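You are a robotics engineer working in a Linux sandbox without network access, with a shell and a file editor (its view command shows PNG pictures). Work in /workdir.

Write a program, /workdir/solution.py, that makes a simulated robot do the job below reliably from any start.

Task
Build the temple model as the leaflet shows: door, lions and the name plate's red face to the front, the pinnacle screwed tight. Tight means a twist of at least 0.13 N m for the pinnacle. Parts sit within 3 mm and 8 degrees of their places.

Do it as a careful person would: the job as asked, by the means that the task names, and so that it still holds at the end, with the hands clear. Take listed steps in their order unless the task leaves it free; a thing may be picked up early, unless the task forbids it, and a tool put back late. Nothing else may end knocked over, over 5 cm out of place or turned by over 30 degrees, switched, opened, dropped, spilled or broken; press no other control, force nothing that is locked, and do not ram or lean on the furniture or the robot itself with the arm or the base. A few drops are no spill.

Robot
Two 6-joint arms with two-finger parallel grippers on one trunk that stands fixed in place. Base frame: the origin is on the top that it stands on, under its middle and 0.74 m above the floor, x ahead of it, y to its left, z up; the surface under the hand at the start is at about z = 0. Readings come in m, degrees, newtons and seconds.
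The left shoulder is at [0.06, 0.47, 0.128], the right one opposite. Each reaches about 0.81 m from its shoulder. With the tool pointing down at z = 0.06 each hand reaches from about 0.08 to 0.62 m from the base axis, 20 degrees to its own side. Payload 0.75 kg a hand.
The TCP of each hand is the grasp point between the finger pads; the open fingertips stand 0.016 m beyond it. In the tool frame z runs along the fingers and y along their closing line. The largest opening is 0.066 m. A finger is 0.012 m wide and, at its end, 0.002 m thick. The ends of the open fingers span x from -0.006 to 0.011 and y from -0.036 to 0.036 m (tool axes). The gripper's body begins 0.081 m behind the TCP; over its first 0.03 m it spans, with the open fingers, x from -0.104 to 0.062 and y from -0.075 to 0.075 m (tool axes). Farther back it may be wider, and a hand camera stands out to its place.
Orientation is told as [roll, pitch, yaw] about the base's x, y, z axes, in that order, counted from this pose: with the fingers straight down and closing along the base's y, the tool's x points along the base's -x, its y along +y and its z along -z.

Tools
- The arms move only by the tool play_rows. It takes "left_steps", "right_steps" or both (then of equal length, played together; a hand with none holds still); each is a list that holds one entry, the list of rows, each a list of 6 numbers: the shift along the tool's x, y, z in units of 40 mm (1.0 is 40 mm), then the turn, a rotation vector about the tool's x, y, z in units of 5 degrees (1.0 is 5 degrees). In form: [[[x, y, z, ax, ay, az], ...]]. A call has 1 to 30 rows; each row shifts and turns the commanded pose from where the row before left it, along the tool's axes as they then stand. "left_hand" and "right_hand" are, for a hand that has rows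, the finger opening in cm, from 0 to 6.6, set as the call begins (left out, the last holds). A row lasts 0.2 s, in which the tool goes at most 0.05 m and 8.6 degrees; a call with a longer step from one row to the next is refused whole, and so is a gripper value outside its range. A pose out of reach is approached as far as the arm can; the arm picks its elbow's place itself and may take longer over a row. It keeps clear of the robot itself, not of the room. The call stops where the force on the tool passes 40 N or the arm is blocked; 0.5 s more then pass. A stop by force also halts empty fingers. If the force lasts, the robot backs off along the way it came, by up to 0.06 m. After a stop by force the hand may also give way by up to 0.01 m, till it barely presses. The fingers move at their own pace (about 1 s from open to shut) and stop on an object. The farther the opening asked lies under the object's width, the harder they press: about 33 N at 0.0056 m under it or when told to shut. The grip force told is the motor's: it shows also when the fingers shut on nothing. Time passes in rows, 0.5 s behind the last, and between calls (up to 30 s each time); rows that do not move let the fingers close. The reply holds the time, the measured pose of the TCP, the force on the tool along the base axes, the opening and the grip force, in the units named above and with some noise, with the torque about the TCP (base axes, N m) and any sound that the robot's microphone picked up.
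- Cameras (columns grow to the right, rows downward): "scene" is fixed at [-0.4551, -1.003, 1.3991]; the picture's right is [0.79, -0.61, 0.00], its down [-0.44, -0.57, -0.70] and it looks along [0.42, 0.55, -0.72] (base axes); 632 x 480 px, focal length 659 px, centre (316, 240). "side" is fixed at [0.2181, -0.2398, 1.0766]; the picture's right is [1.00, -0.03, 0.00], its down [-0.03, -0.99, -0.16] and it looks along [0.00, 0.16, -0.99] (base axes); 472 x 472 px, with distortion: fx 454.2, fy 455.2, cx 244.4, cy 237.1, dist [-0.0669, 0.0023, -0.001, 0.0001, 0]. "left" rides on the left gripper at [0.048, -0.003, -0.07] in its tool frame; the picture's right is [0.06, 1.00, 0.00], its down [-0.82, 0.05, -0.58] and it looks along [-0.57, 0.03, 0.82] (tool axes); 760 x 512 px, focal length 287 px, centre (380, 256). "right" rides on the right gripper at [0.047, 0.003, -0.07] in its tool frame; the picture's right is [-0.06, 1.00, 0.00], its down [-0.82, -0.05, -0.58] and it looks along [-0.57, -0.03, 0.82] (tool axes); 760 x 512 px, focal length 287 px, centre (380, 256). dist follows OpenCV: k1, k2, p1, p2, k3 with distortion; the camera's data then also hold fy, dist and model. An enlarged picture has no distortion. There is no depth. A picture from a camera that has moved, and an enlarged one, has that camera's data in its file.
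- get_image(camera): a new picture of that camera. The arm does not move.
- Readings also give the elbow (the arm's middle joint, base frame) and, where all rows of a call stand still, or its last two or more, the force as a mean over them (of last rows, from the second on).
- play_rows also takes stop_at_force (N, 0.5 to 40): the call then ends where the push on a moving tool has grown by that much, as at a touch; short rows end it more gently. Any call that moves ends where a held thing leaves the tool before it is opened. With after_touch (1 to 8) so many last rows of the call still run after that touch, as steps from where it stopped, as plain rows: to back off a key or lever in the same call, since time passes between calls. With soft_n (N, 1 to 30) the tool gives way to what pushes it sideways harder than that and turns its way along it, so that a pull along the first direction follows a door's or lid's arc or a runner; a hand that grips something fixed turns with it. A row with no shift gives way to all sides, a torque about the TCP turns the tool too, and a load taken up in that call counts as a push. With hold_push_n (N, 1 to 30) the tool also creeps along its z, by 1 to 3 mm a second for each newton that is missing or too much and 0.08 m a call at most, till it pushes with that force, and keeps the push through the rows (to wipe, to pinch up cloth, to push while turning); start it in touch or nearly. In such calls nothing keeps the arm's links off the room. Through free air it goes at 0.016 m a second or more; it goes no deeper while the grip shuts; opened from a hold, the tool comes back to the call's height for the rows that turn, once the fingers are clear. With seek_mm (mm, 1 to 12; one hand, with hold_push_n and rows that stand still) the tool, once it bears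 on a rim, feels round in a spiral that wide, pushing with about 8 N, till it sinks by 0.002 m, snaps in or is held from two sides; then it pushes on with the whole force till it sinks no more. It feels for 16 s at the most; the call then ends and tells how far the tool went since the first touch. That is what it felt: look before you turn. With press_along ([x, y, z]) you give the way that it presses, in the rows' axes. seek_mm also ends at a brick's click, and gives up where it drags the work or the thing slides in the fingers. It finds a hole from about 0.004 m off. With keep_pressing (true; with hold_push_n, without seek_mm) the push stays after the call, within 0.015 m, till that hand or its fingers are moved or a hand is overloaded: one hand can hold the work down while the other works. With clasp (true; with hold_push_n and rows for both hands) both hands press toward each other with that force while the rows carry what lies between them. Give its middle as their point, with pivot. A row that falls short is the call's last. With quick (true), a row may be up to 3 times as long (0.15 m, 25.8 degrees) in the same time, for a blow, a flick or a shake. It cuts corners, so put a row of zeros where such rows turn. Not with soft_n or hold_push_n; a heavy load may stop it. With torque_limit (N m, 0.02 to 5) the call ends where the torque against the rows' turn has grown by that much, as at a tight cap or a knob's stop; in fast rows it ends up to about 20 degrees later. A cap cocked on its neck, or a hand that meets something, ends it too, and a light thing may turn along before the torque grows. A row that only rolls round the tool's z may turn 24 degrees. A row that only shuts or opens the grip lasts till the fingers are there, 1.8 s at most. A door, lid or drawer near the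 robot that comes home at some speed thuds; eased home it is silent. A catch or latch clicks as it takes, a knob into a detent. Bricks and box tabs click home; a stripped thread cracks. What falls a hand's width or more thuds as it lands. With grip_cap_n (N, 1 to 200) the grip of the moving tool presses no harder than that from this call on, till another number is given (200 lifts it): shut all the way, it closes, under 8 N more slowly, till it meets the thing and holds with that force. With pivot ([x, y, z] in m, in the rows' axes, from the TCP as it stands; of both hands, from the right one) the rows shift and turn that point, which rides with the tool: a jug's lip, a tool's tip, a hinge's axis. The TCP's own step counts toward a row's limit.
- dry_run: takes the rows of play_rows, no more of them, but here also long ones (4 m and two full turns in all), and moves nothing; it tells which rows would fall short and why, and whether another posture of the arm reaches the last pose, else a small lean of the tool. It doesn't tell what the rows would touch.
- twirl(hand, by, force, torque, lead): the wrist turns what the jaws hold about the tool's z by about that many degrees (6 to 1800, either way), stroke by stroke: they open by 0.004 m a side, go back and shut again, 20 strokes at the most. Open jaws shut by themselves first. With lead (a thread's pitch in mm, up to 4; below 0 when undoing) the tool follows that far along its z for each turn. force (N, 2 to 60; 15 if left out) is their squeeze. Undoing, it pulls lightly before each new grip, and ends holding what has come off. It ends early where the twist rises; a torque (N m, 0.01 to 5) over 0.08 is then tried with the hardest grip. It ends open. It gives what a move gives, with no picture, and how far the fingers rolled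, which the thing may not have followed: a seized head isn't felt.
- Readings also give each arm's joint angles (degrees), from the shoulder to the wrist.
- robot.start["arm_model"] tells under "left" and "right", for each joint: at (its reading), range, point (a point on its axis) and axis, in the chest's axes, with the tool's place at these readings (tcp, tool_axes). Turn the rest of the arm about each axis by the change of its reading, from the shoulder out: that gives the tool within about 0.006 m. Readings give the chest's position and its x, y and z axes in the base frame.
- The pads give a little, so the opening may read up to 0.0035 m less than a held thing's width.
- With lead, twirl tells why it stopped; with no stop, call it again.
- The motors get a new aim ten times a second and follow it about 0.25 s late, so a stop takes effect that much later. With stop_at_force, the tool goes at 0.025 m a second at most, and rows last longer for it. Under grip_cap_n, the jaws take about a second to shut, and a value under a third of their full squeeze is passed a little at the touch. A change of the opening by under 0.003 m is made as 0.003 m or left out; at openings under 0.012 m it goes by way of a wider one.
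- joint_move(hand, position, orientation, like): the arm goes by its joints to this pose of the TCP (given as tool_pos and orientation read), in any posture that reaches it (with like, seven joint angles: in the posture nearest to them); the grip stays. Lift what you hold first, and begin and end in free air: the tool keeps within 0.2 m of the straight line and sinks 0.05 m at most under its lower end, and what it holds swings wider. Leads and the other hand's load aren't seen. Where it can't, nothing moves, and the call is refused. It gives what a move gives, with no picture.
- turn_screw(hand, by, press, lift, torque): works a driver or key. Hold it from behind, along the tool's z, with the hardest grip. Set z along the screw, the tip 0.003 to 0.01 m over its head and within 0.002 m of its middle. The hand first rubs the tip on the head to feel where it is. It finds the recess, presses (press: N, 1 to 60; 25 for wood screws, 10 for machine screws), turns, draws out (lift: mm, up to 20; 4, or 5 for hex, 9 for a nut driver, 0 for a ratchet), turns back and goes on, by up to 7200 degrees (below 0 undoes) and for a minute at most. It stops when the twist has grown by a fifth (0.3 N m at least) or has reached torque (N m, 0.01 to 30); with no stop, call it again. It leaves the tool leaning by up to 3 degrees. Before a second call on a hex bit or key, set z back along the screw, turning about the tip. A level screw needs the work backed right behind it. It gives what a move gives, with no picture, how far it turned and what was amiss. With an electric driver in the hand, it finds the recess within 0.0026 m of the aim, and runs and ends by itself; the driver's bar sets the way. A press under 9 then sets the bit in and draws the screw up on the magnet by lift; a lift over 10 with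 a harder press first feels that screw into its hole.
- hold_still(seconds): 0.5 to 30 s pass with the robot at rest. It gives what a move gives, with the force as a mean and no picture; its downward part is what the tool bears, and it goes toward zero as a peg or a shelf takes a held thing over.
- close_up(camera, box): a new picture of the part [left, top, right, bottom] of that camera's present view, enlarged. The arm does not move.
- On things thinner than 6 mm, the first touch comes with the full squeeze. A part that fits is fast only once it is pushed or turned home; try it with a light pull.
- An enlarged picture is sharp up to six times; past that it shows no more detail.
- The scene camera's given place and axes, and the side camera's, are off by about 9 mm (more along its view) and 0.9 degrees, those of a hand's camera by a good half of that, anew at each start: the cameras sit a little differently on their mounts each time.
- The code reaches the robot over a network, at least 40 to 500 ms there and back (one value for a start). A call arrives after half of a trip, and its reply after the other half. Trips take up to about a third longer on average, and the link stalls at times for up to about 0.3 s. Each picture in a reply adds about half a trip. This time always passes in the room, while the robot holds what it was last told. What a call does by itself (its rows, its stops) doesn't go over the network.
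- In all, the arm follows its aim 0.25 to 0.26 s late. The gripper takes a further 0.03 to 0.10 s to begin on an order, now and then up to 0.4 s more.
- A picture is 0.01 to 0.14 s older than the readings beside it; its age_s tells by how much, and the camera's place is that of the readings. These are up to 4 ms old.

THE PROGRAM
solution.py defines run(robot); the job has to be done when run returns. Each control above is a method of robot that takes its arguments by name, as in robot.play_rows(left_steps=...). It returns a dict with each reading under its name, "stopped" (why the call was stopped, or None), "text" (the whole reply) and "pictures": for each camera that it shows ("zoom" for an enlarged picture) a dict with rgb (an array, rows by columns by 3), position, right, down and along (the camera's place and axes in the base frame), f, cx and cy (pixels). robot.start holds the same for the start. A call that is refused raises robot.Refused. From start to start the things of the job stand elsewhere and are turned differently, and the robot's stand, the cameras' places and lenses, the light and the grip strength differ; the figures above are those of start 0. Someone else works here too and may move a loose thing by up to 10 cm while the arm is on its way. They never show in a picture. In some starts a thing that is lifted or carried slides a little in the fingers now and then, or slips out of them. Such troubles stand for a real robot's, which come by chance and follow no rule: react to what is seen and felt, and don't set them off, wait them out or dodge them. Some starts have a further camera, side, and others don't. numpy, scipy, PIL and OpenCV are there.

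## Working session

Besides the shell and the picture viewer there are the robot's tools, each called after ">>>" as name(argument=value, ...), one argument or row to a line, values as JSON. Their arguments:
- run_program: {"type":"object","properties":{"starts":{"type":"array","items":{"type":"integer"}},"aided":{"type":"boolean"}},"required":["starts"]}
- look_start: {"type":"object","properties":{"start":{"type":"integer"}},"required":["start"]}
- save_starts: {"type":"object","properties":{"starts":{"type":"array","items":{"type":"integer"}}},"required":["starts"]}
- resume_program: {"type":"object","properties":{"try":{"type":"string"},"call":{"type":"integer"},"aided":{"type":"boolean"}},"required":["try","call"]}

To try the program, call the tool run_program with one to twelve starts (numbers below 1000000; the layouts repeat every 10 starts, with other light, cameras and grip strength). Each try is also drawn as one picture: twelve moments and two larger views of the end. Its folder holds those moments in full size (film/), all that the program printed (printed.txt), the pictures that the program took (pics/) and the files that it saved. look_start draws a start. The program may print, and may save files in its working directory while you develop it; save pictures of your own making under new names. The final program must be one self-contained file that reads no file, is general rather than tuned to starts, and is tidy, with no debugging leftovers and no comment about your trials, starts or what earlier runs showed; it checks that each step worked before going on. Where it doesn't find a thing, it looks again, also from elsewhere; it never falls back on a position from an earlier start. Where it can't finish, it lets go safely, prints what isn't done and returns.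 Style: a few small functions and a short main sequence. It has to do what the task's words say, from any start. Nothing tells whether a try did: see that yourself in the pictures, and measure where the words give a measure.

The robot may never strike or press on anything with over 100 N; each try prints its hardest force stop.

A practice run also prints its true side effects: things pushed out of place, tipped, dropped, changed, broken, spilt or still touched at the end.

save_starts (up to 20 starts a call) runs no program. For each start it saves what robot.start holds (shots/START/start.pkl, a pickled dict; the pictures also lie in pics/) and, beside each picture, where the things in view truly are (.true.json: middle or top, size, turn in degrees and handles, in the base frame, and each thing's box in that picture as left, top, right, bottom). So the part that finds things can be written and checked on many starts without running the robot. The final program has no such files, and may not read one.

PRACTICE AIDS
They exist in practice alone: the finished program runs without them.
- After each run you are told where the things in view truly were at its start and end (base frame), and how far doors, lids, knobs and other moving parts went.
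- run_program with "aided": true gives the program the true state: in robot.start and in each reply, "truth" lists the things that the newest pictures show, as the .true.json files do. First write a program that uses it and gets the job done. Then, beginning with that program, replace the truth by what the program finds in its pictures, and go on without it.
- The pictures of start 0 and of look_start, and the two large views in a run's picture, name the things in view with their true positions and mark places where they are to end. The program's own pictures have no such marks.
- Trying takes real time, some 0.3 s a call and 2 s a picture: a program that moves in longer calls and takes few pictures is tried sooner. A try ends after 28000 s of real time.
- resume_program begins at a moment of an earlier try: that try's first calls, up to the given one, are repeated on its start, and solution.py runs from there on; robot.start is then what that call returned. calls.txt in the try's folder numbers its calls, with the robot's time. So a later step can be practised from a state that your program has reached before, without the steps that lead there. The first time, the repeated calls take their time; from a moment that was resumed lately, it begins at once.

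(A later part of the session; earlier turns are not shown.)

```bash
cd /workdir/dev; cat src/e_arm.py src/f_scene.py src/g_plan.py
```

```text
# ---------------------------------------------------------------- one arm

SAG = np.array([0, -2.4, -1.4, -2.4, -1.3, 0]) * DEG
FRICTION = np.array([0.11, 0.08, 0.3, 0.14, 0.15, 0.16]) * DEG
LOAD_FRICTION = np.array([0, 1.42, 0, 0, 0, 0]) * DEG
SCATTER = 0.12 * DEG
SUBSETS = np.array(list(itertools.product((0, 1), repeat=6))[1:], float)
OPEN = 66


class Trouble(Exception):
    """A step did not work."""


class Arm:
    """Angles q are those that the motors read; poses are true ones, by way of the calibration.

    The calibration holds 6 joint offsets, 6 joints' flex, the camera's twist on its mount and the stand's twist."""

    SPREAD = np.r_[np.array([1, 1, 1, 3, 3, 3, 0.01, 1.2, 1.2, 1, 1, 0.01]) * DEG, 5, 5, 6, np.full(3, 0.5 * DEG),
                   1.5, 1.5, 1.5, np.full(3, 0.25 * DEG)]

    def __init__(self, robot, hand):
        self.robot, self.hand, self.chain = robot, hand, Chain(robot.start, hand)
        self.mount = inv(read_pose(robot.start, hand)) @ camera_pose(robot.start['pictures'][hand])
        self.lens = {key: robot.start['pictures'][hand][key] for key in ('f', 'cx', 'cy')}
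        self.errors, self.lead, self.load = np.zeros(24), np.zeros((2, 6)), None
        self.table = np.zeros(2)
        self.read(robot.start)
        self.aim, self.synced = self.q, False

    def read(self, reply):
        rough = np.array(reply[self.hand + '_joint angles'])[MOVING] * DEG * self.chain.sign
        self.q = self.chain.refine(rough, read_pose(reply, self.hand))
        self.width = reply[self.hand + '_width'] * 1000
        self.reply = reply

    # -------- calibrated kinematics

    @property
    def stand(self):
        return nudged(pose(self.chain.shoulder), self.errors[18:]) @ pose(-self.chain.shoulder)

    def true_angles(self, q):
        return q + self.errors[:6] + self.errors[6:12] * self.chain.levers(q)

    def tool(self, q=None):
        return self.stand @ self.chain.forward(self.true_angles(self.q if q is None else q))

    @property
    def eye(self):
        """The camera's pose in the tool's frame."""
        return nudged(self.mount, self.errors[12:18])

    def camera(self, q):
        return self.tool(q) @ self.eye

    def solve(self, T):
        q = self.chain.inverse(inv(self.stand) @ T)
        return 2 * q - self.true_angles(q)

    def sensitivity(self, q, point):
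        """The twist, about a point, that each calibration value gives to the camera."""
        points, axes, T = self.chain.frames(self.true_angles(q))
        joints = np.c_[np.cross(axes, point - points), axes].T
        mount = carried(T[:3, :3], point - apply(T, self.eye[:3, 3]))
        return np.c_[joints, joints * self.chain.levers(q), mount, carried(np.eye(3), point - self.chain.shoulder)]

    def riders(self):
        held = [(self.load.shape, self.load.T)] if self.load else []
        return [(fingers(round(self.width)), np.eye(4))] + held

    # -------- pictures

    def picture(self, box):
        data = self.robot.close_up(camera=self.hand, box=box)['pictures']['zoom']
        return View(data, self, self.chain.refine(self.q, camera_pose(data) @ inv(self.mount)))

    def snap(self, points, margin):
        """A picture, enlarged on these points of the room."""
        local = apply(inv(self.camera(self.q)), points)
        centre, depth = np.array([self.lens['cx'], self.lens['cy']]), np.maximum(local[:, 2:], 20)
        pixels, pad = local[:, :2] / depth * self.lens['f'] + centre, margin / depth * self.lens['f']
        low, high = np.clip((pixels - pad).min(0), 0, 2 * centre), np.clip((pixels + pad).max(0), 0, 2 * centre)
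        half = centre * max(1 / 6, *((high - low) / 2 / centre))
        middle = np.clip((low + high) / 2, half, 2 * centre - half)
        return self.picture([int(round(v)) for v in (*(middle - half), *(middle + half))])

    # -------- motion

    def command(self, q, way):
        """The motors' aim that brings the joints to q when they move this way (-1 to 1)."""
        levers = self.chain.levers(q)
        down, up = self.lead + np.outer((-1, 1), FRICTION + LOAD_FRICTION * np.abs(levers))
        return q + SAG * levers + (up + down) / 2 + way * (up - down) / 2

    def sync(self):
        """Sets the commanded pose anew, in free air."""
        self.aim = self.command(self.q, 0)
        T = self.chain.forward(self.aim)
        angles = Rotation.from_matrix(T[:3, :3] @ DOWN).as_euler('xyz', degrees=True)
        like = np.insert(self.aim * self.chain.sign / DEG, 2, 0)
        self.read(self.robot.joint_move(hand=self.hand, position=(T[:3, 3] / 1000).tolist(),
                                        orientation=angles.tolist(), like=like.tolist()))
        self.synced = True

    def play(self, aims, **options):
        """Sends the motors through these aims, a row each; False if the robot stopped on the way."""
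        rows = []
        for aim in aims:
            step = inv(self.chain.forward(self.aim)) @ self.chain.forward(aim)
            parts = int(max(norm(step[:3, 3]) / 46, norm(rotvec(step[:3, :3])) / DEG / 8.2)) + 1
            poses = [self.chain.forward(q) for q in np.linspace(self.aim, aim, parts + 1)]
            steps = [inv(a) @ b for a, b in zip(poses, poses[1:])]
            rows += [np.r_[s[:3, 3] / 40, rotvec(s[:3, :3]) / DEG / 5].round(6).tolist() for s in steps]
            self.aim = aim
        for first in range(0, len(rows), 30):
            self.read(self.robot.play_rows(**{self.hand + '_steps': [rows[first:first + 30]]}, **options))
            if self.reply['stopped']:
                self.aim, self.synced = self.q, False
                return False
        return True

    def follow(self, path, speed=32.0, free=True, **options):
        """Goes through joint angles at up to so many mm a row. A free arm comes to rest at the end and learns its friction."""
        path = np.vstack([self.q] + [np.linspace(a, b, 7)[1:] for a, b in zip([self.q, *path], path)])
        poses = [self.chain.forward(q) for q in path]
        steps = np.array([gap(a, b) for a, b in zip(poses, poses[1:])])
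        length = np.r_[0, np.cumsum(np.maximum(norm(steps[:, :3], axis=1) / speed, norm(steps[:, 3:], axis=1) / DEG / 7) + 1e-6)]
        count = int(length[-1] + min(1.5, 2 * length[-1])) + 1
        pace = np.minimum(1, (np.minimum(np.arange(count), np.arange(count)[::-1]) + 0.7) / 2.2)
        marks = np.r_[0, np.cumsum(pace)] / pace.sum() * length[-1]
        goals = np.array([np.interp(marks, length, column) for column in path.T]).T
        ways = np.clip(np.diff(goals, axis=0) / (0.04 * DEG), -1, 1)
        aims = [self.command(q, way) for q, way in zip(goals[1:], ways)]
        if not self.play(aims + aims[-1:] + [self.command(path[-1], 0)] * free, **options):
            return False
        if free:
            self.learn(path[-1], ways[-1])
        return True

    def learn(self, goal, way):
        self.lead += 0.3 * np.clip(goal - self.q, -0.5 * DEG, 0.5 * DEG) * np.array([way <= -1, way >= 1])

    def line(self, T, start=None):
        """Joint angles along the straight way to a pose."""
        start = self.tool() if start is None else start
        twist = gap(T, start)
        shares = np.linspace(0, 1, int(norm(twist[:3]) / 12 + norm(twist[3:]) / DEG / 6) + 2)[1:]
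        return self.solve(np.array([nudged(start, twist * share) for share in shares]))

    def settle(self, T, point, tolerance, tries=10):
        """Nudges as few joints as will do till a point of the tool is where the pose has it."""
        for _ in range(tries):
            error = gap(T @ pose(point), self.tool() @ pose(point)) / tolerance
            if norm(error) < 1:
                return True
            J = self.chain.jacobian(self.true_angles(self.q), point) / tolerance[:, None] * SUBSETS[:, None]
            steps = np.linalg.solve(J.transpose(0, 2, 1) @ J + np.eye(6) / (3 * DEG) ** 2, J.transpose(0, 2, 1) @ error[:, None])
            left = ((error - (J @ steps)[..., 0]) ** 2).sum(1) + (J ** 2).sum((1, 2)) * SCATTER ** 2 * 0.6
            step = steps[left.argmin(), :, 0]
            goal, way = self.q + step, np.sign(step.round(6))
            pulse = self.command(goal, np.where(way == 0, (0, -0.4, 0, 0, 0, 0), way))
            if not self.play([pulse, pulse, self.command(goal, 0)]):
                return False
            self.learn(goal, way)
        return False

    def relax(self):
        """Takes the push off what the hand bears on."""
        self.play([self.command(self.q, 0)])

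    def grip(self, width, rows=1, **options):
        self.play([self.aim] * rows, **{self.hand + '_hand': round(min(width, OPEN) / 10, 2)}, **options)


# ---------------------------------------------------------------- what stands where

ON_TABLE = doubt((4, 4, 0.05), (0.05, 0.05, 10))
WALL = 740


def spheres(a, b, radius):
    points = np.linspace(a, b, int(norm(np.subtract(b, a)) / radius * 2) + 2)
    return np.c_[points, np.full(len(points), radius)]


def from_segment(cloud, a, b):
    along = np.clip((cloud[:, :3] - a) @ (b - a) / norm(b - a) ** 2, 0, 1)
    return norm(cloud[:, :3] - a - np.outer(along, b - a), axis=1) - cloud[:, 3]


class Sighting:
    """A body's pose as one picture has it, in the camera's frame, and how well."""

    def __init__(self, view, body, screens, landmark):
        H, g, _ = edge_terms(view, body, screens, 0.55)
        covariance = inv(H + inv(doubt(10, 10)))
        T, ray = nudged(body.T, covariance @ g), body.middle - view.T[:3, 3]
        blur = 0.12 / min(body.shape.reach, 60)
        covariance += doubt(0.15, 0.06 + blur / DEG, lever=T[:3, 3] - body.middle)
        covariance[:3, :3] += np.outer(ray, ray) * blur ** 2
        self.weight = np.linalg.cholesky(inv(covariance)).T
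        self.arm, self.q, self.T, self.landmark = view.arm, view.q, inv(view.T) @ T, landmark

    def terms(self):
        """The weighted miss, and how it changes with the landmark's twist and with the arm's calibration."""
        frame = self.arm.camera(self.q) if self.landmark else self.arm.eye
        seen = frame @ self.T
        if self.landmark:
            return self.weight @ gap(seen, self.landmark.T), self.weight, -self.weight @ self.arm.sensitivity(self.q, seen[:3, 3])
        R = self.arm.tool(self.q)[:3, :3]
        weight, J = self.weight @ carried(R, (0, 0, 0)), np.zeros((6, 24))
        J[:, 12:18] = carried(np.eye(3), -frame[:3, 3])
        return weight @ gap(seen, np.eye(4)), None, -weight @ J


class Scene:
    """The things on the table, and the sightings from which they and the arms' calibrations are reckoned."""

    def __init__(self, arms):
        self.arms, self.things, self.sightings, self.lost, self.base = arms, [], [], [], None

    def add(self, kind, T, covariance=ON_TABLE):
        body = Body(kind.shape, T, kind)
        body.expected, body.prior = T, inv(covariance)
        self.things.append(body)
        return body

    def move(self, body, T, covariance=ON_TABLE):
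        """A thing that has been moved begins anew as a landmark."""
        self.things.remove(body)
        return self.add(body.kind, T, covariance)

    def around(self, body):
        return [other for other in self.things if other is not body]

    def adjust(self, rounds=2):
        """Least squares over the calibrations and the landmarks, with little weight on stray sightings."""
        marks = list(dict.fromkeys(s.landmark for s in self.sightings if s.landmark))
        span = {arm: np.arange(24) + 24 * k for k, arm in enumerate(self.arms)}
        span.update({mark: np.arange(6) + 48 + 6 * k for k, mark in enumerate(marks)})
        for _ in range(rounds):
            H = block_diag(*[np.diag(Arm.SPREAD ** -2)] * 2, *[mark.prior for mark in marks])
            g = H @ np.concatenate([-arm.errors for arm in self.arms] + [gap(mark.expected, mark.T) for mark in marks])
            for sighting in self.sightings:
                miss, by_mark, by_arm = sighting.terms()
                at, J = span[sighting.arm], by_arm
                if sighting.landmark:
                    at, J = np.r_[at, span[sighting.landmark]], np.c_[J, by_mark]
                sighting.miss = norm(miss)
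                trust = 1 / np.sqrt(1 + miss @ miss / 16)
                H[np.ix_(at, at)] += trust * J.T @ J
                g[at] += trust * J.T @ miss
            step = np.linalg.solve(H, g)
            for arm in self.arms:
                arm.errors = arm.errors + step[span[arm]]
            for mark in marks:
                mark.T = nudged(mark.T, step[span[mark]])

    def other(self, arm):
        return self.arms[arm is self.arms[0]]

    def obstacles(self, arm, without=(), alone=False):
        """Spheres (x, y, z, radius) on all that this arm has to keep clear of; alone, the other arm is taken to be away."""
        fixed = [spheres((0, 0, 20), (0, 0, 40), 52), spheres((0, 0, 60), (-150, 0, 560), 40)]
        fixed += [spheres(a.chain.shoulder * (1, 1, 0) - (100, 0, 0), a.chain.shoulder * (1, 1, 0), 115) for a in self.arms]
        if not alone:
            points, _, T = self.other(arm).chain.frames(self.other(arm).q)
            fixed += [spheres(points[1], points[2], 60), spheres(points[2], points[4], 60),
                      spheres(points[4], apply(T, (0, 0, -90)), 112)]
        clouds = [apply(b.T, b.shape.cloud) for b in self.things if b not in without]
        return np.vstack(fixed + [np.c_[cloud, np.zeros(len(cloud))] for cloud in clouds])


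def clearance(arm, q, width, cloud, load=None, enough=40, floor=True):
    """How far the arm stays from the table, the wall and the obstacles. Only the fingers and the load may come close."""
    points, _, T = arm.chain.frames(arm.true_angles(q))
    T = arm.stand @ T
    high = cloud[cloud[:, 2] + cloud[:, 3] > min(points[2, 2], points[4, 2]) - 55 - enough]
    least = min(enough, from_segment(high, points[2], points[4]).min(initial=np.inf) - 55)
    local = (cloud[:, :3] - T[:3, 3]) @ T[:3, :3]
    solids = [(s, 0) for s in fingers(round(width)).solids] + [(s, 6) for s in GRIPPER_BODY] + [(load, 0)] * bool(load)
    close = norm(local - (0, 0, -80), axis=1) - cloud[:, 3] < 200 + enough
    local, radii = local[close], cloud[close, 3]
    for solid, berth in solids:
        corners = apply(T, solid.points)
        near = norm(local - solid.middle, axis=1) - radii < solid.reach + enough
        gaps = -solid.depth(local[near]) - radii[near]
        least = min(least, min(corners[:, 2].min() if floor else np.inf, WALL - corners[:, 0].max(), gaps.min(initial=np.inf)) - berth)
    return least


# ---------------------------------------------------------------- planning

SIGHT = rot([0, -12 * DEG, 0])
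LEANS = np.array([5, 10, 17, 25, 35, 44, 52, 60, 70, 90, 107])


@functools.lru_cache(None)
def grasps_of(kind):
    """Tool poses in the part's frame, and the part's width at each. The pinnacle's axis is kept on the tool's."""
    rows = []
    for point, angles, width in kind.grips:
        for angle, lean in itertools.product(angles, np.r_[0, LEANS, -LEANS] * DEG):
            R = rot(UP * angle * DEG) @ DOWN @ rot([0, lean, 0])
            pads = PADS * (kind is not PINNACLE or abs(lean) > 20 * DEG, 1, 1)
            rows.append((pose(point + UP * 2.5 * abs(np.sin(2 * lean)) - R @ pads, R), width))
    return np.array([T for T, _ in rows]), np.array([width for _, width in rows])


def backed(T, distance):
    return T @ pose((0, 0, -distance))


def standoff(kind):
    """How far the hand backs off from a grasp to be clear of the part."""
    return kind.shape.size[2] - kind.grips[0][0][2] + 28


def held_solid(kind, T):
    return Solid(apply(T, kind.hull.points))


class Moves:
    """The cost of holding a part at each of some poses, for each arm and grasp; the room is consulted on demand."""

    def __init__(self, scene, body, poses, rise):
        self.scene, self.body, self.poses, self.rise = scene, body, np.array(poses), rise
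        self.grasps, self.widths = grasps_of(body.kind)
        tools = self.poses[:, None] @ self.grasps
        lean = np.arccos(np.clip(-tools[..., 2, 2], -1, 1)) / DEG
        self.cost = np.array([self.strain(arm, tools) for arm in scene.arms]) + np.where(lean < 62, (lean / 30) ** 2, np.inf)
        self.known = np.isinf(self.cost)
        self.clouds = [scene.obstacles(arm, [body], alone=True) for arm in scene.arms]

    def stations(self, arm, tools):
        return [arm.solve(T) for T in (tools, lifted(tools, self.rise), backed(tools, standoff(self.body.kind)))]

    def strain(self, arm, tools):
        at, above, near = self.stations(arm, tools)
        leap = np.maximum(np.abs(above - at), np.abs(near - at)).max(-1) > 40 * DEG
        return np.where(leap, np.inf, arm.chain.strain(at) + (arm.chain.strain(above) + arm.chain.strain(near)) / 4)

    def confirm(self, a, p, g):
        """Adds the cost of coming near other things; True if that was known before."""
        if self.known[a, p, g]:
            return True
        arm, cloud, width, kind = self.scene.arms[a], self.clouds[a], self.widths[g], self.body.kind
        at, above, near = self.stations(arm, self.poses[p] @ self.grasps[g])
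        own = apply(self.poses[p], kind.shape.cloud)
        tight = clearance(arm, at, width + 10, np.vstack([cloud, np.c_[own, np.zeros(len(own))]]))
        around = min(clearance(arm, q, width + 12, cloud[cloud[:, 2] > self.poses[p][2, 3] + 8], floor=False) for q in (at, above, near))
        self.cost[a, p, g] += np.inf if min(tight, around) < 0.5 else max(0, 8 - around) / 4
        self.known[a, p, g] = True
        return False


def free_spots(scene, body, around, radius):
    """Places on the table with room for the part and for the fingers."""
    grid = np.mgrid[-radius:radius + 1:35, -radius:radius + 1:35].reshape(2, -1).T + around[:2]
    grid = grid[(grid[:, 0] > 70) & (grid[:, 0] < 600) & (np.abs(grid[:, 1]) < 520)]
    cloud = np.vstack([scene.obstacles(arm, [body], alone=True)[::3] for arm in scene.arms])
    cloud = cloud[cloud[:, 2] - cloud[:, 3] < 120]
    room = np.array([(norm(cloud[:, :2] - spot, axis=1) - cloud[:, 3]).min() for spot in grid])
    return grid[room > norm(body.shape.size[:2]) / 2 + 22]


def plan_move(scene, body, goals, rise, stopovers=()):
    """The arm, the grasp and the pose of the next move: to a goal, or to a stopover from which a goal is in reach."""
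    here, there = Moves(scene, body, [body.T], 25), Moves(scene, body, goals, rise)
    via = Moves(scene, body, stopovers, 25) if len(stopovers) else None
    while True:
        last = there.cost.min(1)
        total, legs = here.cost[:, 0] + last, []
        if via:
            onward = via.cost + last[:, None]
            detour = via.cost + onward.min((0, 2))[:, None] + 4
            total = here.cost[:, 0] + np.minimum(last, detour.min(1))
        a, g = np.unravel_index(total.argmin(), total.shape)
        if np.isinf(total[a, g]):
            return None
        b, h = a, g
        if via and detour[a, :, g].min() < last[a, g]:
            spot = detour[a, :, g].argmin()
            b, h = np.unravel_index(onward[:, spot].argmin(), total.shape)
            legs = [(via, a, spot, g), (via, b, spot, h)]
        legs += [(there, b, there.cost[b, :, h].argmin(), h), (here, a, 0, g)]
        if all(moves.confirm(*index) for moves, *index in legs):
            return scene.arms[a], g, legs[0][0].poses[legs[0][2]], legs[0][0] is there


def hoisted(arm, q, height, pull):
    """The posture with the tool at least this high, drawn toward the shoulder as far as that takes."""
    T = arm.tool(q)
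    inward = unit((arm.chain.shoulder - T[:3, 3]) * (1, 1, 0))
    T = lifted(T, max(0, height - T[2, 3]))
    options = arm.solve(np.array([pose(inward * d) @ T for d in range(pull, pull + 200, 15)]))
    easy = (arm.chain.strain(options) < 2.5) & (np.abs(options - q).max(1) < 90 * DEG)
    return options[easy.argmax()] if easy.any() else q - (0, (height - arm.tool(q)[2, 3] > 0) * 12 * DEG, 0, 0, 0, 0)


def plan_route(scene, arm, goal):
    """Postures that lead to the goal over and around all things, or None."""
    cloud, load = scene.obstacles(arm), arm.load and held_solid(arm.load.kind, arm.load.T)
    ends = [(arm.tool(q)[:3, 3], clearance(arm, q, arm.width, cloud, load)) for q in (arm.q, goal)]

    def is_free(q):
        at = arm.tool(q)[:3, 3]
        need = min(25, *[room - 3 + 0.15 * norm(at - end) for end, room in ends])
        return clearance(arm, q, arm.width, cloud, load, need) >= need

    hangs = 16 if load is None else max(16, load.points[:, 2].max())
    for height, pull in sorted(itertools.product(range(100, 341, 40), (0, 70, 140)), key=sum):
        path = [arm.q, hoisted(arm, arm.q, height + hangs, pull), hoisted(arm, goal, height + hangs, pull), goal]
        trial = [q for a, b in zip(path, path[1:]) for q in np.linspace(a, b, int(norm((b - a) * (5, 5, 4, 2, 2, 1)) * 5) + 2)[1:]]
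        if all(is_free(trial[k]) for k in spread(len(trial)).argsort()[::-1]):
            return path[1:]
    return None


def viewpoints(arm, target, distance, lowest=35, count=600):
    """Postures in which the camera has the target before it, clear of the fingers, and where the camera then is."""
    angles = RANDOM.uniform((-180, 90 + lowest, -180), (180, 178, 180), (count, 3))
    R = Rotation.from_euler('ZYZ', angles, degrees=True).as_matrix()
    eyes = target - R[:, :, 2] * RANDOM.uniform(distance, 1.4 * distance, (count, 1))
    T = np.tile(np.eye(4), (count, 1, 1))
    T[:, :3, :3] = R @ SIGHT.T
    T[:, :3, 3] = eyes - T[:, :3, :3] @ arm.eye[:3, 3]
    q = arm.solve(T)
    usable = (arm.chain.strain(q) < 3) & (T[:, 2, 2] < -0.3)
    return q[usable], eyes[usable]
```

```bash
cd /workdir/dev; cat src/h_search.py src/i_work.py src/j_survey.py
```

```text
# ---------------------------------------------------------------- searching pictures for a shape

BINS = 8
HUES = {GOLD: [(-0.25, -0.1), (-0.12, -0.33), (0.03, -0.5), (0.17, -0.38), (0.2, -0.65), (0.3, -0.8), (0.2, -0.9), (0.3, -1.1)],
        RED: [(0.33, 0.12), (0.45, 0.02), (0.55, -0.15), (0.7, -0.12), (0.8, -0.25), (0.65, -0.3)], PALE: [(-0.17, 0.24), (-0.28, 0.38)],
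        DARK: [(-0.06, 0.27), (0.07, 0.18), (0.2, 0.05)], WOOD: [(0.03, -0.13), (0.15, -0.25)],
        COPPER: [(0.2, -0.1), (0.37, -0.18), (0.53, -0.3), (0.6, -0.5), (0.6, -0.7)]}


def chroma(rgb):
    """Red and blue against green, which neither shade nor exposure changes much."""
    logs = np.log(np.asarray(rgb, np.float32) + 8)
    return logs[..., ::2] - logs[..., 1:2]


@functools.lru_cache(None)
def colour_table():
    """How like each colour, and last how like the table top, a chroma is; chromas count from the table top's."""
    hues = np.moveaxis(np.mgrid[-60:61, -60:61], 0, -1) / 50
    bare = np.exp(-(hues ** 2).sum(-1) / 0.08 ** 2)
    near = [np.exp(-((hues[:, :, None] - HUES[colour]) ** 2).sum(-1).min(-1) / 0.15 ** 2) for colour in sorted(HUES)]
    return np.array([*(np.array(near) * (1 - bare)), bare], np.float32)


def edge_maps(rgb, slack):
    """For each direction of the normal, how much more an edge within so many pixels runs that way than any other."""
    smooth = cv2.GaussianBlur(np.asarray(rgb, np.float32), (0, 0), 0.8)
    slope = cv2.Sobel(smooth, -1, 1, 0, ksize=1) + 1j * cv2.Sobel(smooth, -1, 0, 1, ksize=1)
    double = (slope ** 2).sum(2) / (smooth.mean(2) + 60) ** 2
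    clear, angle = np.abs(double) / (np.abs(double) + 0.11 ** 2), np.angle(double)
    maps = [clear * np.exp(2.5 * (np.cos(angle - 2 * np.pi * k / BINS) - 1)) for k in range(BINS)]
    maps = np.array([cv2.GaussianBlur(cv2.dilate(m, np.ones((3, 3))), (0, 0), slack / 2) for m in maps])
    return maps - 0.7 * maps.mean(0)


class Window:
    """The part of a view round some points, as maps of edges and colours; known things are blanked out."""

    def __init__(self, view, points, slack, known):
        pixels, scale = view.project(points), min(view.scale(points.mean(0)), view.f / 60)
        self.view, self.low = view, np.clip(pixels.min(0), 0, view.size - 40).astype(int)
        high = np.clip(pixels.max(0), self.low + 40, view.size).astype(int)
        self.zoom, self.slack = np.clip(2.5 / (slack * scale), 0.1, 1), np.clip(slack * scale, 1.7, 2.5)
        self.rgb = cv2.resize(view.rgb[self.low[1]:high[1], self.low[0]:high[0]], None, fx=self.zoom, fy=self.zoom,
                              interpolation=cv2.INTER_AREA)
        free = np.ones(self.rgb.shape[:2], np.float32)
        for body in [*view.blind, *known]:
            for solid in body.shape.solids:
                corners = apply(body.T, solid.points)
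                if view.local(corners)[:, 2].max() > 10:
                    cv2.fillConvexPoly(free, cv2.convexHull(np.clip(self.pixels(corners), -2e4, 2e4).astype(np.int32)), 0)
        self.free = cv2.erode(free, np.ones((3, 3)), borderValue=0)
        hue = np.clip((chroma(cv2.GaussianBlur(self.rgb, (0, 0), 0.8)) - view.arm.table) * 50 + 60.5, 0, 120).astype(int)
        self.colours = colour_table()[:, hue[..., 0], hue[..., 1]]

    def edges(self):
        return edge_maps(self.rgb, self.slack)

    def pixels(self, points):
        return (self.view.project(points) - self.low + 0.5) * self.zoom - 0.5

    def read(self, maps, layers, points, shifts):
        """For each shift of the points, the mean of what their layers hold, and the share of them that show."""
        pixels = np.clip(self.pixels(points + shifts[:, None]) + 0.5, 0, np.array(self.free.shape[::-1]) - 1).astype(int)
        u, v = pixels[..., 0], pixels[..., 1]
        free = self.free[v, u]
        return np.array([(maps[layers, v, u] * free).sum(1), free.sum(1)]) / max(1, len(points))

    def scores(self, shape, T, shifts):
        """Edge and colour evidence for the shape at each shift from a pose."""
        eye = apply(inv(T), self.view.T[:3, 3])
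        points, along = visible_edges(shape, eye, shape.reach / 10)
        points, faces = apply(T, points), visible_faces(shape, eye, 70)
        du, dv = (self.pixels(points + along @ T[:3, :3].T * 0.1) - self.pixels(points)).T
        return [self.read(self.edges, np.round(np.arctan2(du, -dv) / np.pi * BINS).astype(int) % BINS, points, shifts),
                self.read(self.colours, faces[:, 7].astype(int), apply(T, faces[:, :3]), shifts)]


def visible_faces(shape, eye, count):
    rows = shape.faces
    area = np.maximum(0, (unit(eye - rows[:, :3]) * rows[:, 3:6]).sum(1)) * rows[:, 6]
    rows = rows[spread(len(rows)) * area.sum() < area * count]
    return rows[~shape.hides(eye, rows[:, :3])]


def grid(radius, step, axes=2):
    """Shifts that fill a disc, or a ball."""
    steps = np.arange(-int(radius / step), int(radius / step) + 1) * step
    shifts = np.array(list(itertools.product(steps, steps, steps if axes == 3 else [0])), float)
    return shifts[norm(shifts, axis=1) <= radius]


def turns_of(T, degrees):
    return [nudged(T, np.r_[0, 0, 0, UP * turn * DEG]) for turn in degrees]


def search(views, shape, poses, shifts, slack, known=()):
    """The best score of the shape in any of the poses and shifted by any of the shifts, and the pose that has it."""
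    points = np.vstack([apply(T, shape.points) for T in poses])
    span = box(*zip(points.min(0) + shifts.min(0) - 4, points.max(0) + shifts.max(0) + 4)).points
    windows = [Window(view, span, slack, known) for view in views]
    sums = np.array([np.sum([window.scores(shape, T, shifts) for window in windows], axis=0) for T in poses])
    score = (sums[:, :, 0] / (sums[:, :, 1] + 0.3) * [[2], [0.5]]).sum(1)
    best, shift = np.unravel_index(score.argmax(), score.shape)
    return score.max(), pose(shifts[shift]) @ poses[best]


def likely_places(views, kind, cells, known):
    """The cells at which the views show something with the part's colours and with bare table round it, best first."""
    faces = visible_faces(kind.shape, np.array([-300, -400, 1000]), 24)
    spin = Rotation.from_rotvec(np.outer(spread(len(faces)), 2 * np.pi * UP))
    points, halo = spin.apply(faces[:, :3]), spin.apply((norm(kind.shape.size[:2]) / 2 + 6, 0, 0))[:13]
    sums = np.zeros((3, 2, len(cells)))
    for view in views:
        seen = view.sees(cells, [])
        if seen.any():
            window = Window(view, np.vstack([cells[seen], cells[seen] + 60 * UP]), 4, known)
            sums[..., seen] += [window.read(window.colours, layers, where, cells[seen])
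                                for layers, where in ((faces[:, 7].astype(int), points), (-1, points), (-1, halo))]
    own, bare, around = sums[:, 0] / (sums[:, 1] + 0.3)
    score = (own + 0.2) * np.maximum(0, around - bare) * around
    for body in known:
        score[body.shape.depth(apply(inv(body.T), cells + UP)) > -5] = 0
    while score.max() > 0.01:
        place = cells[score.argmax()]
        score[norm(cells - place, axis=1) < max(22, 0.5 * kind.shape.reach)] = 0
        yield place


# ---------------------------------------------------------------- moving about and looking

PARKED = {'left': pose((300, 540, 260), DOWN), 'right': pose((300, -540, 260), DOWN)}


def go(scene, arm, goal, alone=True):
    """Takes the arm to a posture; the other arm first gets out of the way."""
    if alone:
        park(scene, scene.other(arm))
    for _ in range(3):
        if not arm.synced:
            arm.sync()
        path = plan_route(scene, arm, goal)
        if path is None:
            raise Trouble('no free way for the %s arm' % arm.hand)
        arrived = arm.follow(path)
        check_grip(arm)
        if arrived:
            return
    raise Trouble('the %s arm was stopped: %s' % (arm.hand, arm.reply['stopped']))


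def check_grip(arm):
    if arm.load and arm.width < 0.3 * arm.load.width:
        raise Trouble('the %s slipped out of the fingers' % arm.load.kind.name)


def park(scene, arm):
    if norm(gap(PARKED[arm.hand], arm.tool())[:3]) > 80:
        go(scene, arm, arm.solve(PARKED[arm.hand]), alone=False)


def visible_share(scene, arm, q, body):
    eye, tool = arm.camera(q)[:3, 3], arm.tool(q)
    points = apply(body.T, visible_edges(body.shape, apply(inv(body.T), eye), body.shape.reach / 6)[0])
    return 1 - hidden(eye, points, scene.around(body) + [Body(shape, tool @ T) for shape, T in arm.riders()]).mean()


def nearest_arm(scene, point):
    return min(scene.arms, key=lambda arm: norm(point - arm.chain.shoulder))


def face(scene, arm, body, distance, liking=None):
    """Takes the arm where its camera sees the body well; liking gives each posture and eye a further cost."""
    q, eyes = viewpoints(arm, body.middle, distance, 35, 2000)
    cost = arm.chain.strain(q) / 2 + norm((q - arm.q) * (1.5, 1.5, 1.5, 1, 1, 0.7), axis=1) + (liking(q, eyes) if liking else 0)
    cloud = scene.obstacles(arm, alone=True)
    for k in cost.argsort()[:150]:
        if clearance(arm, q[k], arm.width, cloud) > 35 and visible_share(scene, arm, q[k], body) > 0.65:
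            go(scene, arm, q[k])
            return True
    return False


def measure(scene, view, body, radius, turn):
    """The body as the picture has it, up to so many mm and degrees from where it is thought to be; None if it isn't there."""
    slack = np.clip(body.shape.reach / 25, 1.2, 2.5)
    poses = turns_of(body.T, range(-turn, turn + 1, 3) if body.kind.turns or not body.upright else [0])
    score, T = search([view], body.shape, poses, grid(radius, slack), slack)
    seen = Body(body.shape, T)
    match = refit(view, seen, scene.around(body), doubt(2, 2, lever=T[:3, 3] - seen.middle), 6)
    return seen if match > 0.45 and score > 0.55 else None


def learn(scene, view, body, seen):
    scene.sightings.append(Sighting(view, seen, scene.around(body), body))
    scene.adjust()
    view.refresh()


def sight(scene, arm, body, radius, turn=0):
    """Takes a picture of a thing; where it is found, the scene learns from it."""
    view = arm.snap(body.points, radius + 4)
    seen = measure(scene, view, body, radius, turn)
    if seen:
        learn(scene, view, body, seen)
    return bool(seen)


# ---------------------------------------------------------------- surveying the table

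FLOOR = np.mgrid[30:700:5, -650:651:5, 0:1].reshape(3, -1).T.astype(float)
UNSEEN = Kind('unseen things', [box((30, 700), 700, (0, 100)), Solid(LEAFLET.shape.points * (1, 1.7, 1) + (600, 0, 0))])
BAND = ([0, 0, 380, 256], [380, 0, 760, 256])
LOOSE = [LARGE_ROOF, MIDDLE_ROOF, SMALL_ROOF, GROUND, MIDDLE, TOP, STAIR, STUPA, STUPA, BLOCK, PLATE, LION, LION, PINNACLE, RING]


def covered(arm, q, points):
    """Which points show well in the part of the picture that the fingers leave free."""
    T = arm.camera(q)
    local = apply(inv(T), points)
    across, down = (local[:, :2] / np.maximum(local[:, 2:], 1)).T
    steep = (T[2, 3] - points[:, 2]) / norm(local, axis=1) > 0.62
    return steep & (np.abs(across) < 1.15) & (down > -0.8) & (down < -0.3) & (norm(local, axis=1) * local[:, 2] < 450 ** 2)


def survey_postures(scene, arm, cells):
    """A short round of postures from which each cell is seen twice."""
    cells = cells[RANDOM.permutation(len(cells))[:400]] + 20 * UP
    q = np.vstack([viewpoints(arm, cell, 280, 50, 60)[0] for cell in cells[:150]])
    cloud = scene.obstacles(arm, alone=True)
    q = np.array([p for p in RANDOM.permutation(q)[:500] if arm.tool(p)[0, 3] > 120 and clearance(arm, p, OPEN, cloud, enough=50) >= 50])
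    cover, need, chosen = np.array([covered(arm, p, cells) for p in q]), np.ones(len(cells)), []
    while len(q) and len(chosen) < 8 and (cover @ need).max() > 0.02 * len(cells):
        best = (cover @ need).argmax()
        need = np.where(cover[best], (need == 1) * 0.4, need)
        cover[norm(q - q[best], axis=1) < 0.3] = False
        chosen.append(q[best])
    while chosen:
        yield chosen.pop(norm(np.array(chosen) - arm.q, axis=1).argmin())


def look_over(scene, cells):
    """Pictures of these cells of the table, each arm taking those on its side."""
    views = []
    for arm in sorted(scene.arms, key=lambda arm: abs(arm.tool()[1, 3])):
        own = cells[cells[:, 1] * np.sign(arm.chain.shoulder[1]) > -90]
        if len(own) > 0.3 * len(cells):
            for q in survey_postures(scene, arm, own):
                go(scene, arm, q)
                views += [arm.picture(half) for half in BAND]
    return views


def table_chroma(views):
    samples = [view.rgb[tuple(view.project(FLOOR[::31][view.sees(FLOOR[::31], view.blind)]).astype(int).T[::-1])] for view in views]
    hues = chroma(np.vstack(samples))
    return np.median(hues[norm(hues - np.median(hues, axis=0), axis=1) < 0.1], axis=0)


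def pin_down(views, kind, rests, centre, known):
    """The best score and pose of a part that rests near a place in one of these ways."""
    slack, radius = max(2, kind.shape.reach / 16), max(16, 0.35 * kind.shape.reach)
    shown = [view.sees(centre + kind.shape.points * 0.6, [*view.blind, *known]).mean() * view.scale(centre) ** 0.5 for view in views]
    views = [views[k] for k in np.argsort(shown)[::-1][:5] if shown[k] > 0]
    if not views:
        return 0, None
    step = 1.6 * slack / norm(kind.shape.size[:2] / 2) / DEG
    poses = [T for rest in rests for T in turns_of(pose(centre) @ rest, np.arange(0, 360 / (rest[2, 2] < 1 or kind.turns or 360), step))]
    score, T = search(views, kind.shape, poses, grid(radius, slack), slack, known)
    for finer in (0.5,) if slack < 7 else (1, 0.5, 0.25):
        ways = (0, 90, 180, 270) if kind.turns == 1 and T[2, 2] > 0.99 else (0,)
        poses = turns_of(T, np.add.outer(ways, np.linspace(-2, 2, 5) * step * finer).ravel())
        score, T = search(views, kind.shape, poses, grid(4, 0.8) * slack * finer, slack * finer, known)
    return score, T


def find(scene, views, kind, cells):
    """The best score and pose of a part among the likely places."""
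    blocks = [body for body in scene.things if body.kind is BLOCK and kind is PLATE]
    trials = [([pose(5 * UP)], block.T[:3, 3], scene.around(block)) for block in blocks]
    places = list(itertools.islice(likely_places(views, kind, cells, scene.things), 6))
    ways = [kind.rests[:1]] + [kind.rests[1:]] * bool(kind.grips and kind.rests[1:])
    trials += [(rests, place, scene.things) for rests in ways for place in places]
    best = 0, None
    for trial in trials:
        best = max(best, pin_down(views, kind, *trial), key=lambda found: found[0])
        if best[0] > (1.2 if kind is LEAFLET else 0.88 if kind is PLATE else 0.97):
            break
    return best


def look_for(scene, kind, near):
    """Adds a part to the scene, looking first round a place and then ever wider."""
    for radius in (120, 250, 2000, 2000):
        cells = FLOOR[norm(FLOOR[:, :2] - near[:2], axis=1) < radius]
        views = look_over(scene, cells)
        score, T = find(scene, views, kind, cells)
        if score > 0.78:
            return enrol(scene, views, kind, T)
    raise Trouble('the %s is nowhere to be seen' % kind.name)


def enrol(scene, views, kind, T):
    body = scene.add(kind, T, ON_TABLE if T[2, 2] > 0.99 else doubt((4, 4, 1), (4, 4, 10)))
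    body.views = views
    return body


def front_evidence(scene, body):
    """For each side of the part, how much it looks like the front rather than like the others; 0 where it wasn't seen."""
    points, colour, sides = FRONTS[body.kind]
    sums = np.zeros((sides, 2))
    for view in body.views:
        seen = Body(body.shape, body.T)
        if not view.sees(body.middle[None], view.blind)[0] or fit([view], seen, scene.around(body), doubt(2, 1)) < 0.35:
            continue
        window = Window(view, seen.points, 0.5, ())
        for k in range(sides):
            T = seen.T @ flat(0, 0, 0, 2 * np.pi * k / sides)
            where, slant = apply(T, points), unit(view.T[:3, 3] - seen.middle) @ -T[:3, 0]
            if slant > 0.25 and view.sees(where, scene.around(body)).all():
                sums[k] += slant * window.read(window.colours, colour, where, np.zeros((1, 3)))[:, 0]
    return (sums[:, 0] - 0.33 * sums[:, 1]) / (sums[:, 1] + 0.1)


def find_front(scene, body):
    """Turns the body in the scene so that its front is the marked side; looks at more sides till that is plain."""
    sides = FRONTS[body.kind][2]
    for attempt in range(6):
        evidence = front_evidence(scene, body)
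        second, best = evidence.argsort()[-2:]
        T = body.T @ flat(0, 0, 0, 2 * np.pi * best / sides)
        if evidence[best] - evidence[second] > 0.17:
            scene.things.remove(body)
            return enrol(scene, None, body.kind, T)
        outward = np.array([body.T[:3, :3] @ rot(UP * 2 * np.pi * k / sides)[:, 0] for k in (best, second)]) * -1
        arm = sorted(scene.arms, key=lambda arm: norm(body.middle - arm.chain.shoulder))[attempt % 3 == 2]
        if face(scene, arm, body, 150, lambda q, eyes: -15 * np.minimum(0.55, (unit(eyes - body.middle) @ outward.T).max(1))):
            body.views = body.views + [arm.snap(body.points, 20)]
    raise Trouble("the front of the %s can't be made out" % body.kind.name)


# ---------------------------------------------------------------- calibrating the arms on the base

def see_fingers(scene, arm):
    """Finds the camera's place on the hand from where the fingertips show."""
    tips = Body(fingertips(arm.width), arm.tool())
    view = arm.snap(apply(tips.T, tips.shape.edges[:, :3]), 14)
    view.blind = []
    tips.T = search([view], tips.shape, [arm.tool(view.q)], grid(22, 1.5, 3), 1.5)[1]
    if fit([view], tips, [], doubt(3, 0.4, lever=tips.T[:3, 3] - view.T[:3, 3]), 2) < 0.66:
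        return False
    scene.sightings.append(Sighting(view, tips, [], None))
    scene.adjust()
    return True


def see_base(scene, arm, spread):
    """Finds the base in a picture whose camera may be off by so many degrees, and learns from it."""
    base = scene.base
    view = arm.snap(base.points, 25)
    known = any(sighting.landmark for sighting in scene.sightings)
    poses = turns_of(base.T, range(-6, 7, 3) if known else range(0, 360, 6))
    T = search([view], base.shape, poses, grid(14 * spread, 5), 5)[1]
    poses = [nudged(T, np.r_[0, 0, 0, turn]) for turn in RANDOM.normal(size=(10 * spread, 3)) * spread / 2 * DEG]
    seen = Body(base.shape, search([view], base.shape, [T] + poses, grid(12, 3, 3), 3)[1])
    if refit(view, seen, [], doubt(5, 2), 12, 0.68) < 0.6:
        return False
    if not known:
        base.T = base.expected = flat(*seen.T[:2, 3], 0, yaw_of(seen.T))
    scene.sightings.append(Sighting(view, seen, [], base))
    scene.adjust(3)
    return True


def calibrate(scene, arm):
    """Looks at the fingertips, and at the base from several very different postures."""
    postures, fingers_seen, count = [arm.q], False, 0
    for _ in range(14):
        face(scene, arm, scene.base, 210,
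             lambda q, eyes: -5 * np.minimum(1.2, norm((q[:, None] - postures)[..., 3:] * (1.5, 1.5, 1), axis=2).min(1)))
        postures.append(arm.q)
        fingers_seen = fingers_seen or see_fingers(scene, arm)
        count += see_base(scene, arm, 5 if count < 2 else 2)
        if count >= 5 and fingers_seen:
            return
    raise Trouble("the %s arm's camera can't make out the base" % arm.hand)


def learn_from(scene, views, body):
    """Improves the calibration by all views that show a thing."""
    for view in views:
        view.refresh()
        seen = view.sees(body.middle[None], view.blind)[0] and measure(scene, view, body, 6, 0)
        if seen:
            learn(scene, view, body, seen)
    for view in views:
        view.refresh()


def survey(scene):
    """Finds the base, calibrates both arms on it, and finds the leaflet and all parts."""
    unseen = [scene.add(UNSEEN, flat(0, y)) for y in (-350, 350)]
    views = look_over(scene, FLOOR)
    for arm in scene.arms:
        arm.table = table_chroma([view for view in views if view.arm is arm])
    for _ in range(3):
        place = next(likely_places(views, BASE, FLOOR[::3], []), None)
        if place is not None:
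            break
        views += look_over(scene, FLOOR)
    else:
        raise Trouble('the base is nowhere to be seen')
    scene.base = scene.add(BASE, pose(place), doubt((30, 30, 0.05), (0.02, 0.02, 10)))
    scene.things = unseen
    for arm in sorted(scene.arms, key=lambda arm: abs(arm.tool()[1, 3])):
        calibrate(scene, arm)
    scene.things, missing = [scene.base], []
    learn_from(scene, views, scene.base)
    for kind in [LEAFLET] + LOOSE:
        score, T = find(scene, views, kind, FLOOR)
        if score > 0.8:
            learn_from(scene, views * (kind in TOWER[:6]), enrol(scene, views, kind, T))
        else:
            missing.append((kind, scene.base.T if T is None else T))
    for kind, T in missing:
        look_for(scene, kind, T[:3, 3])
```

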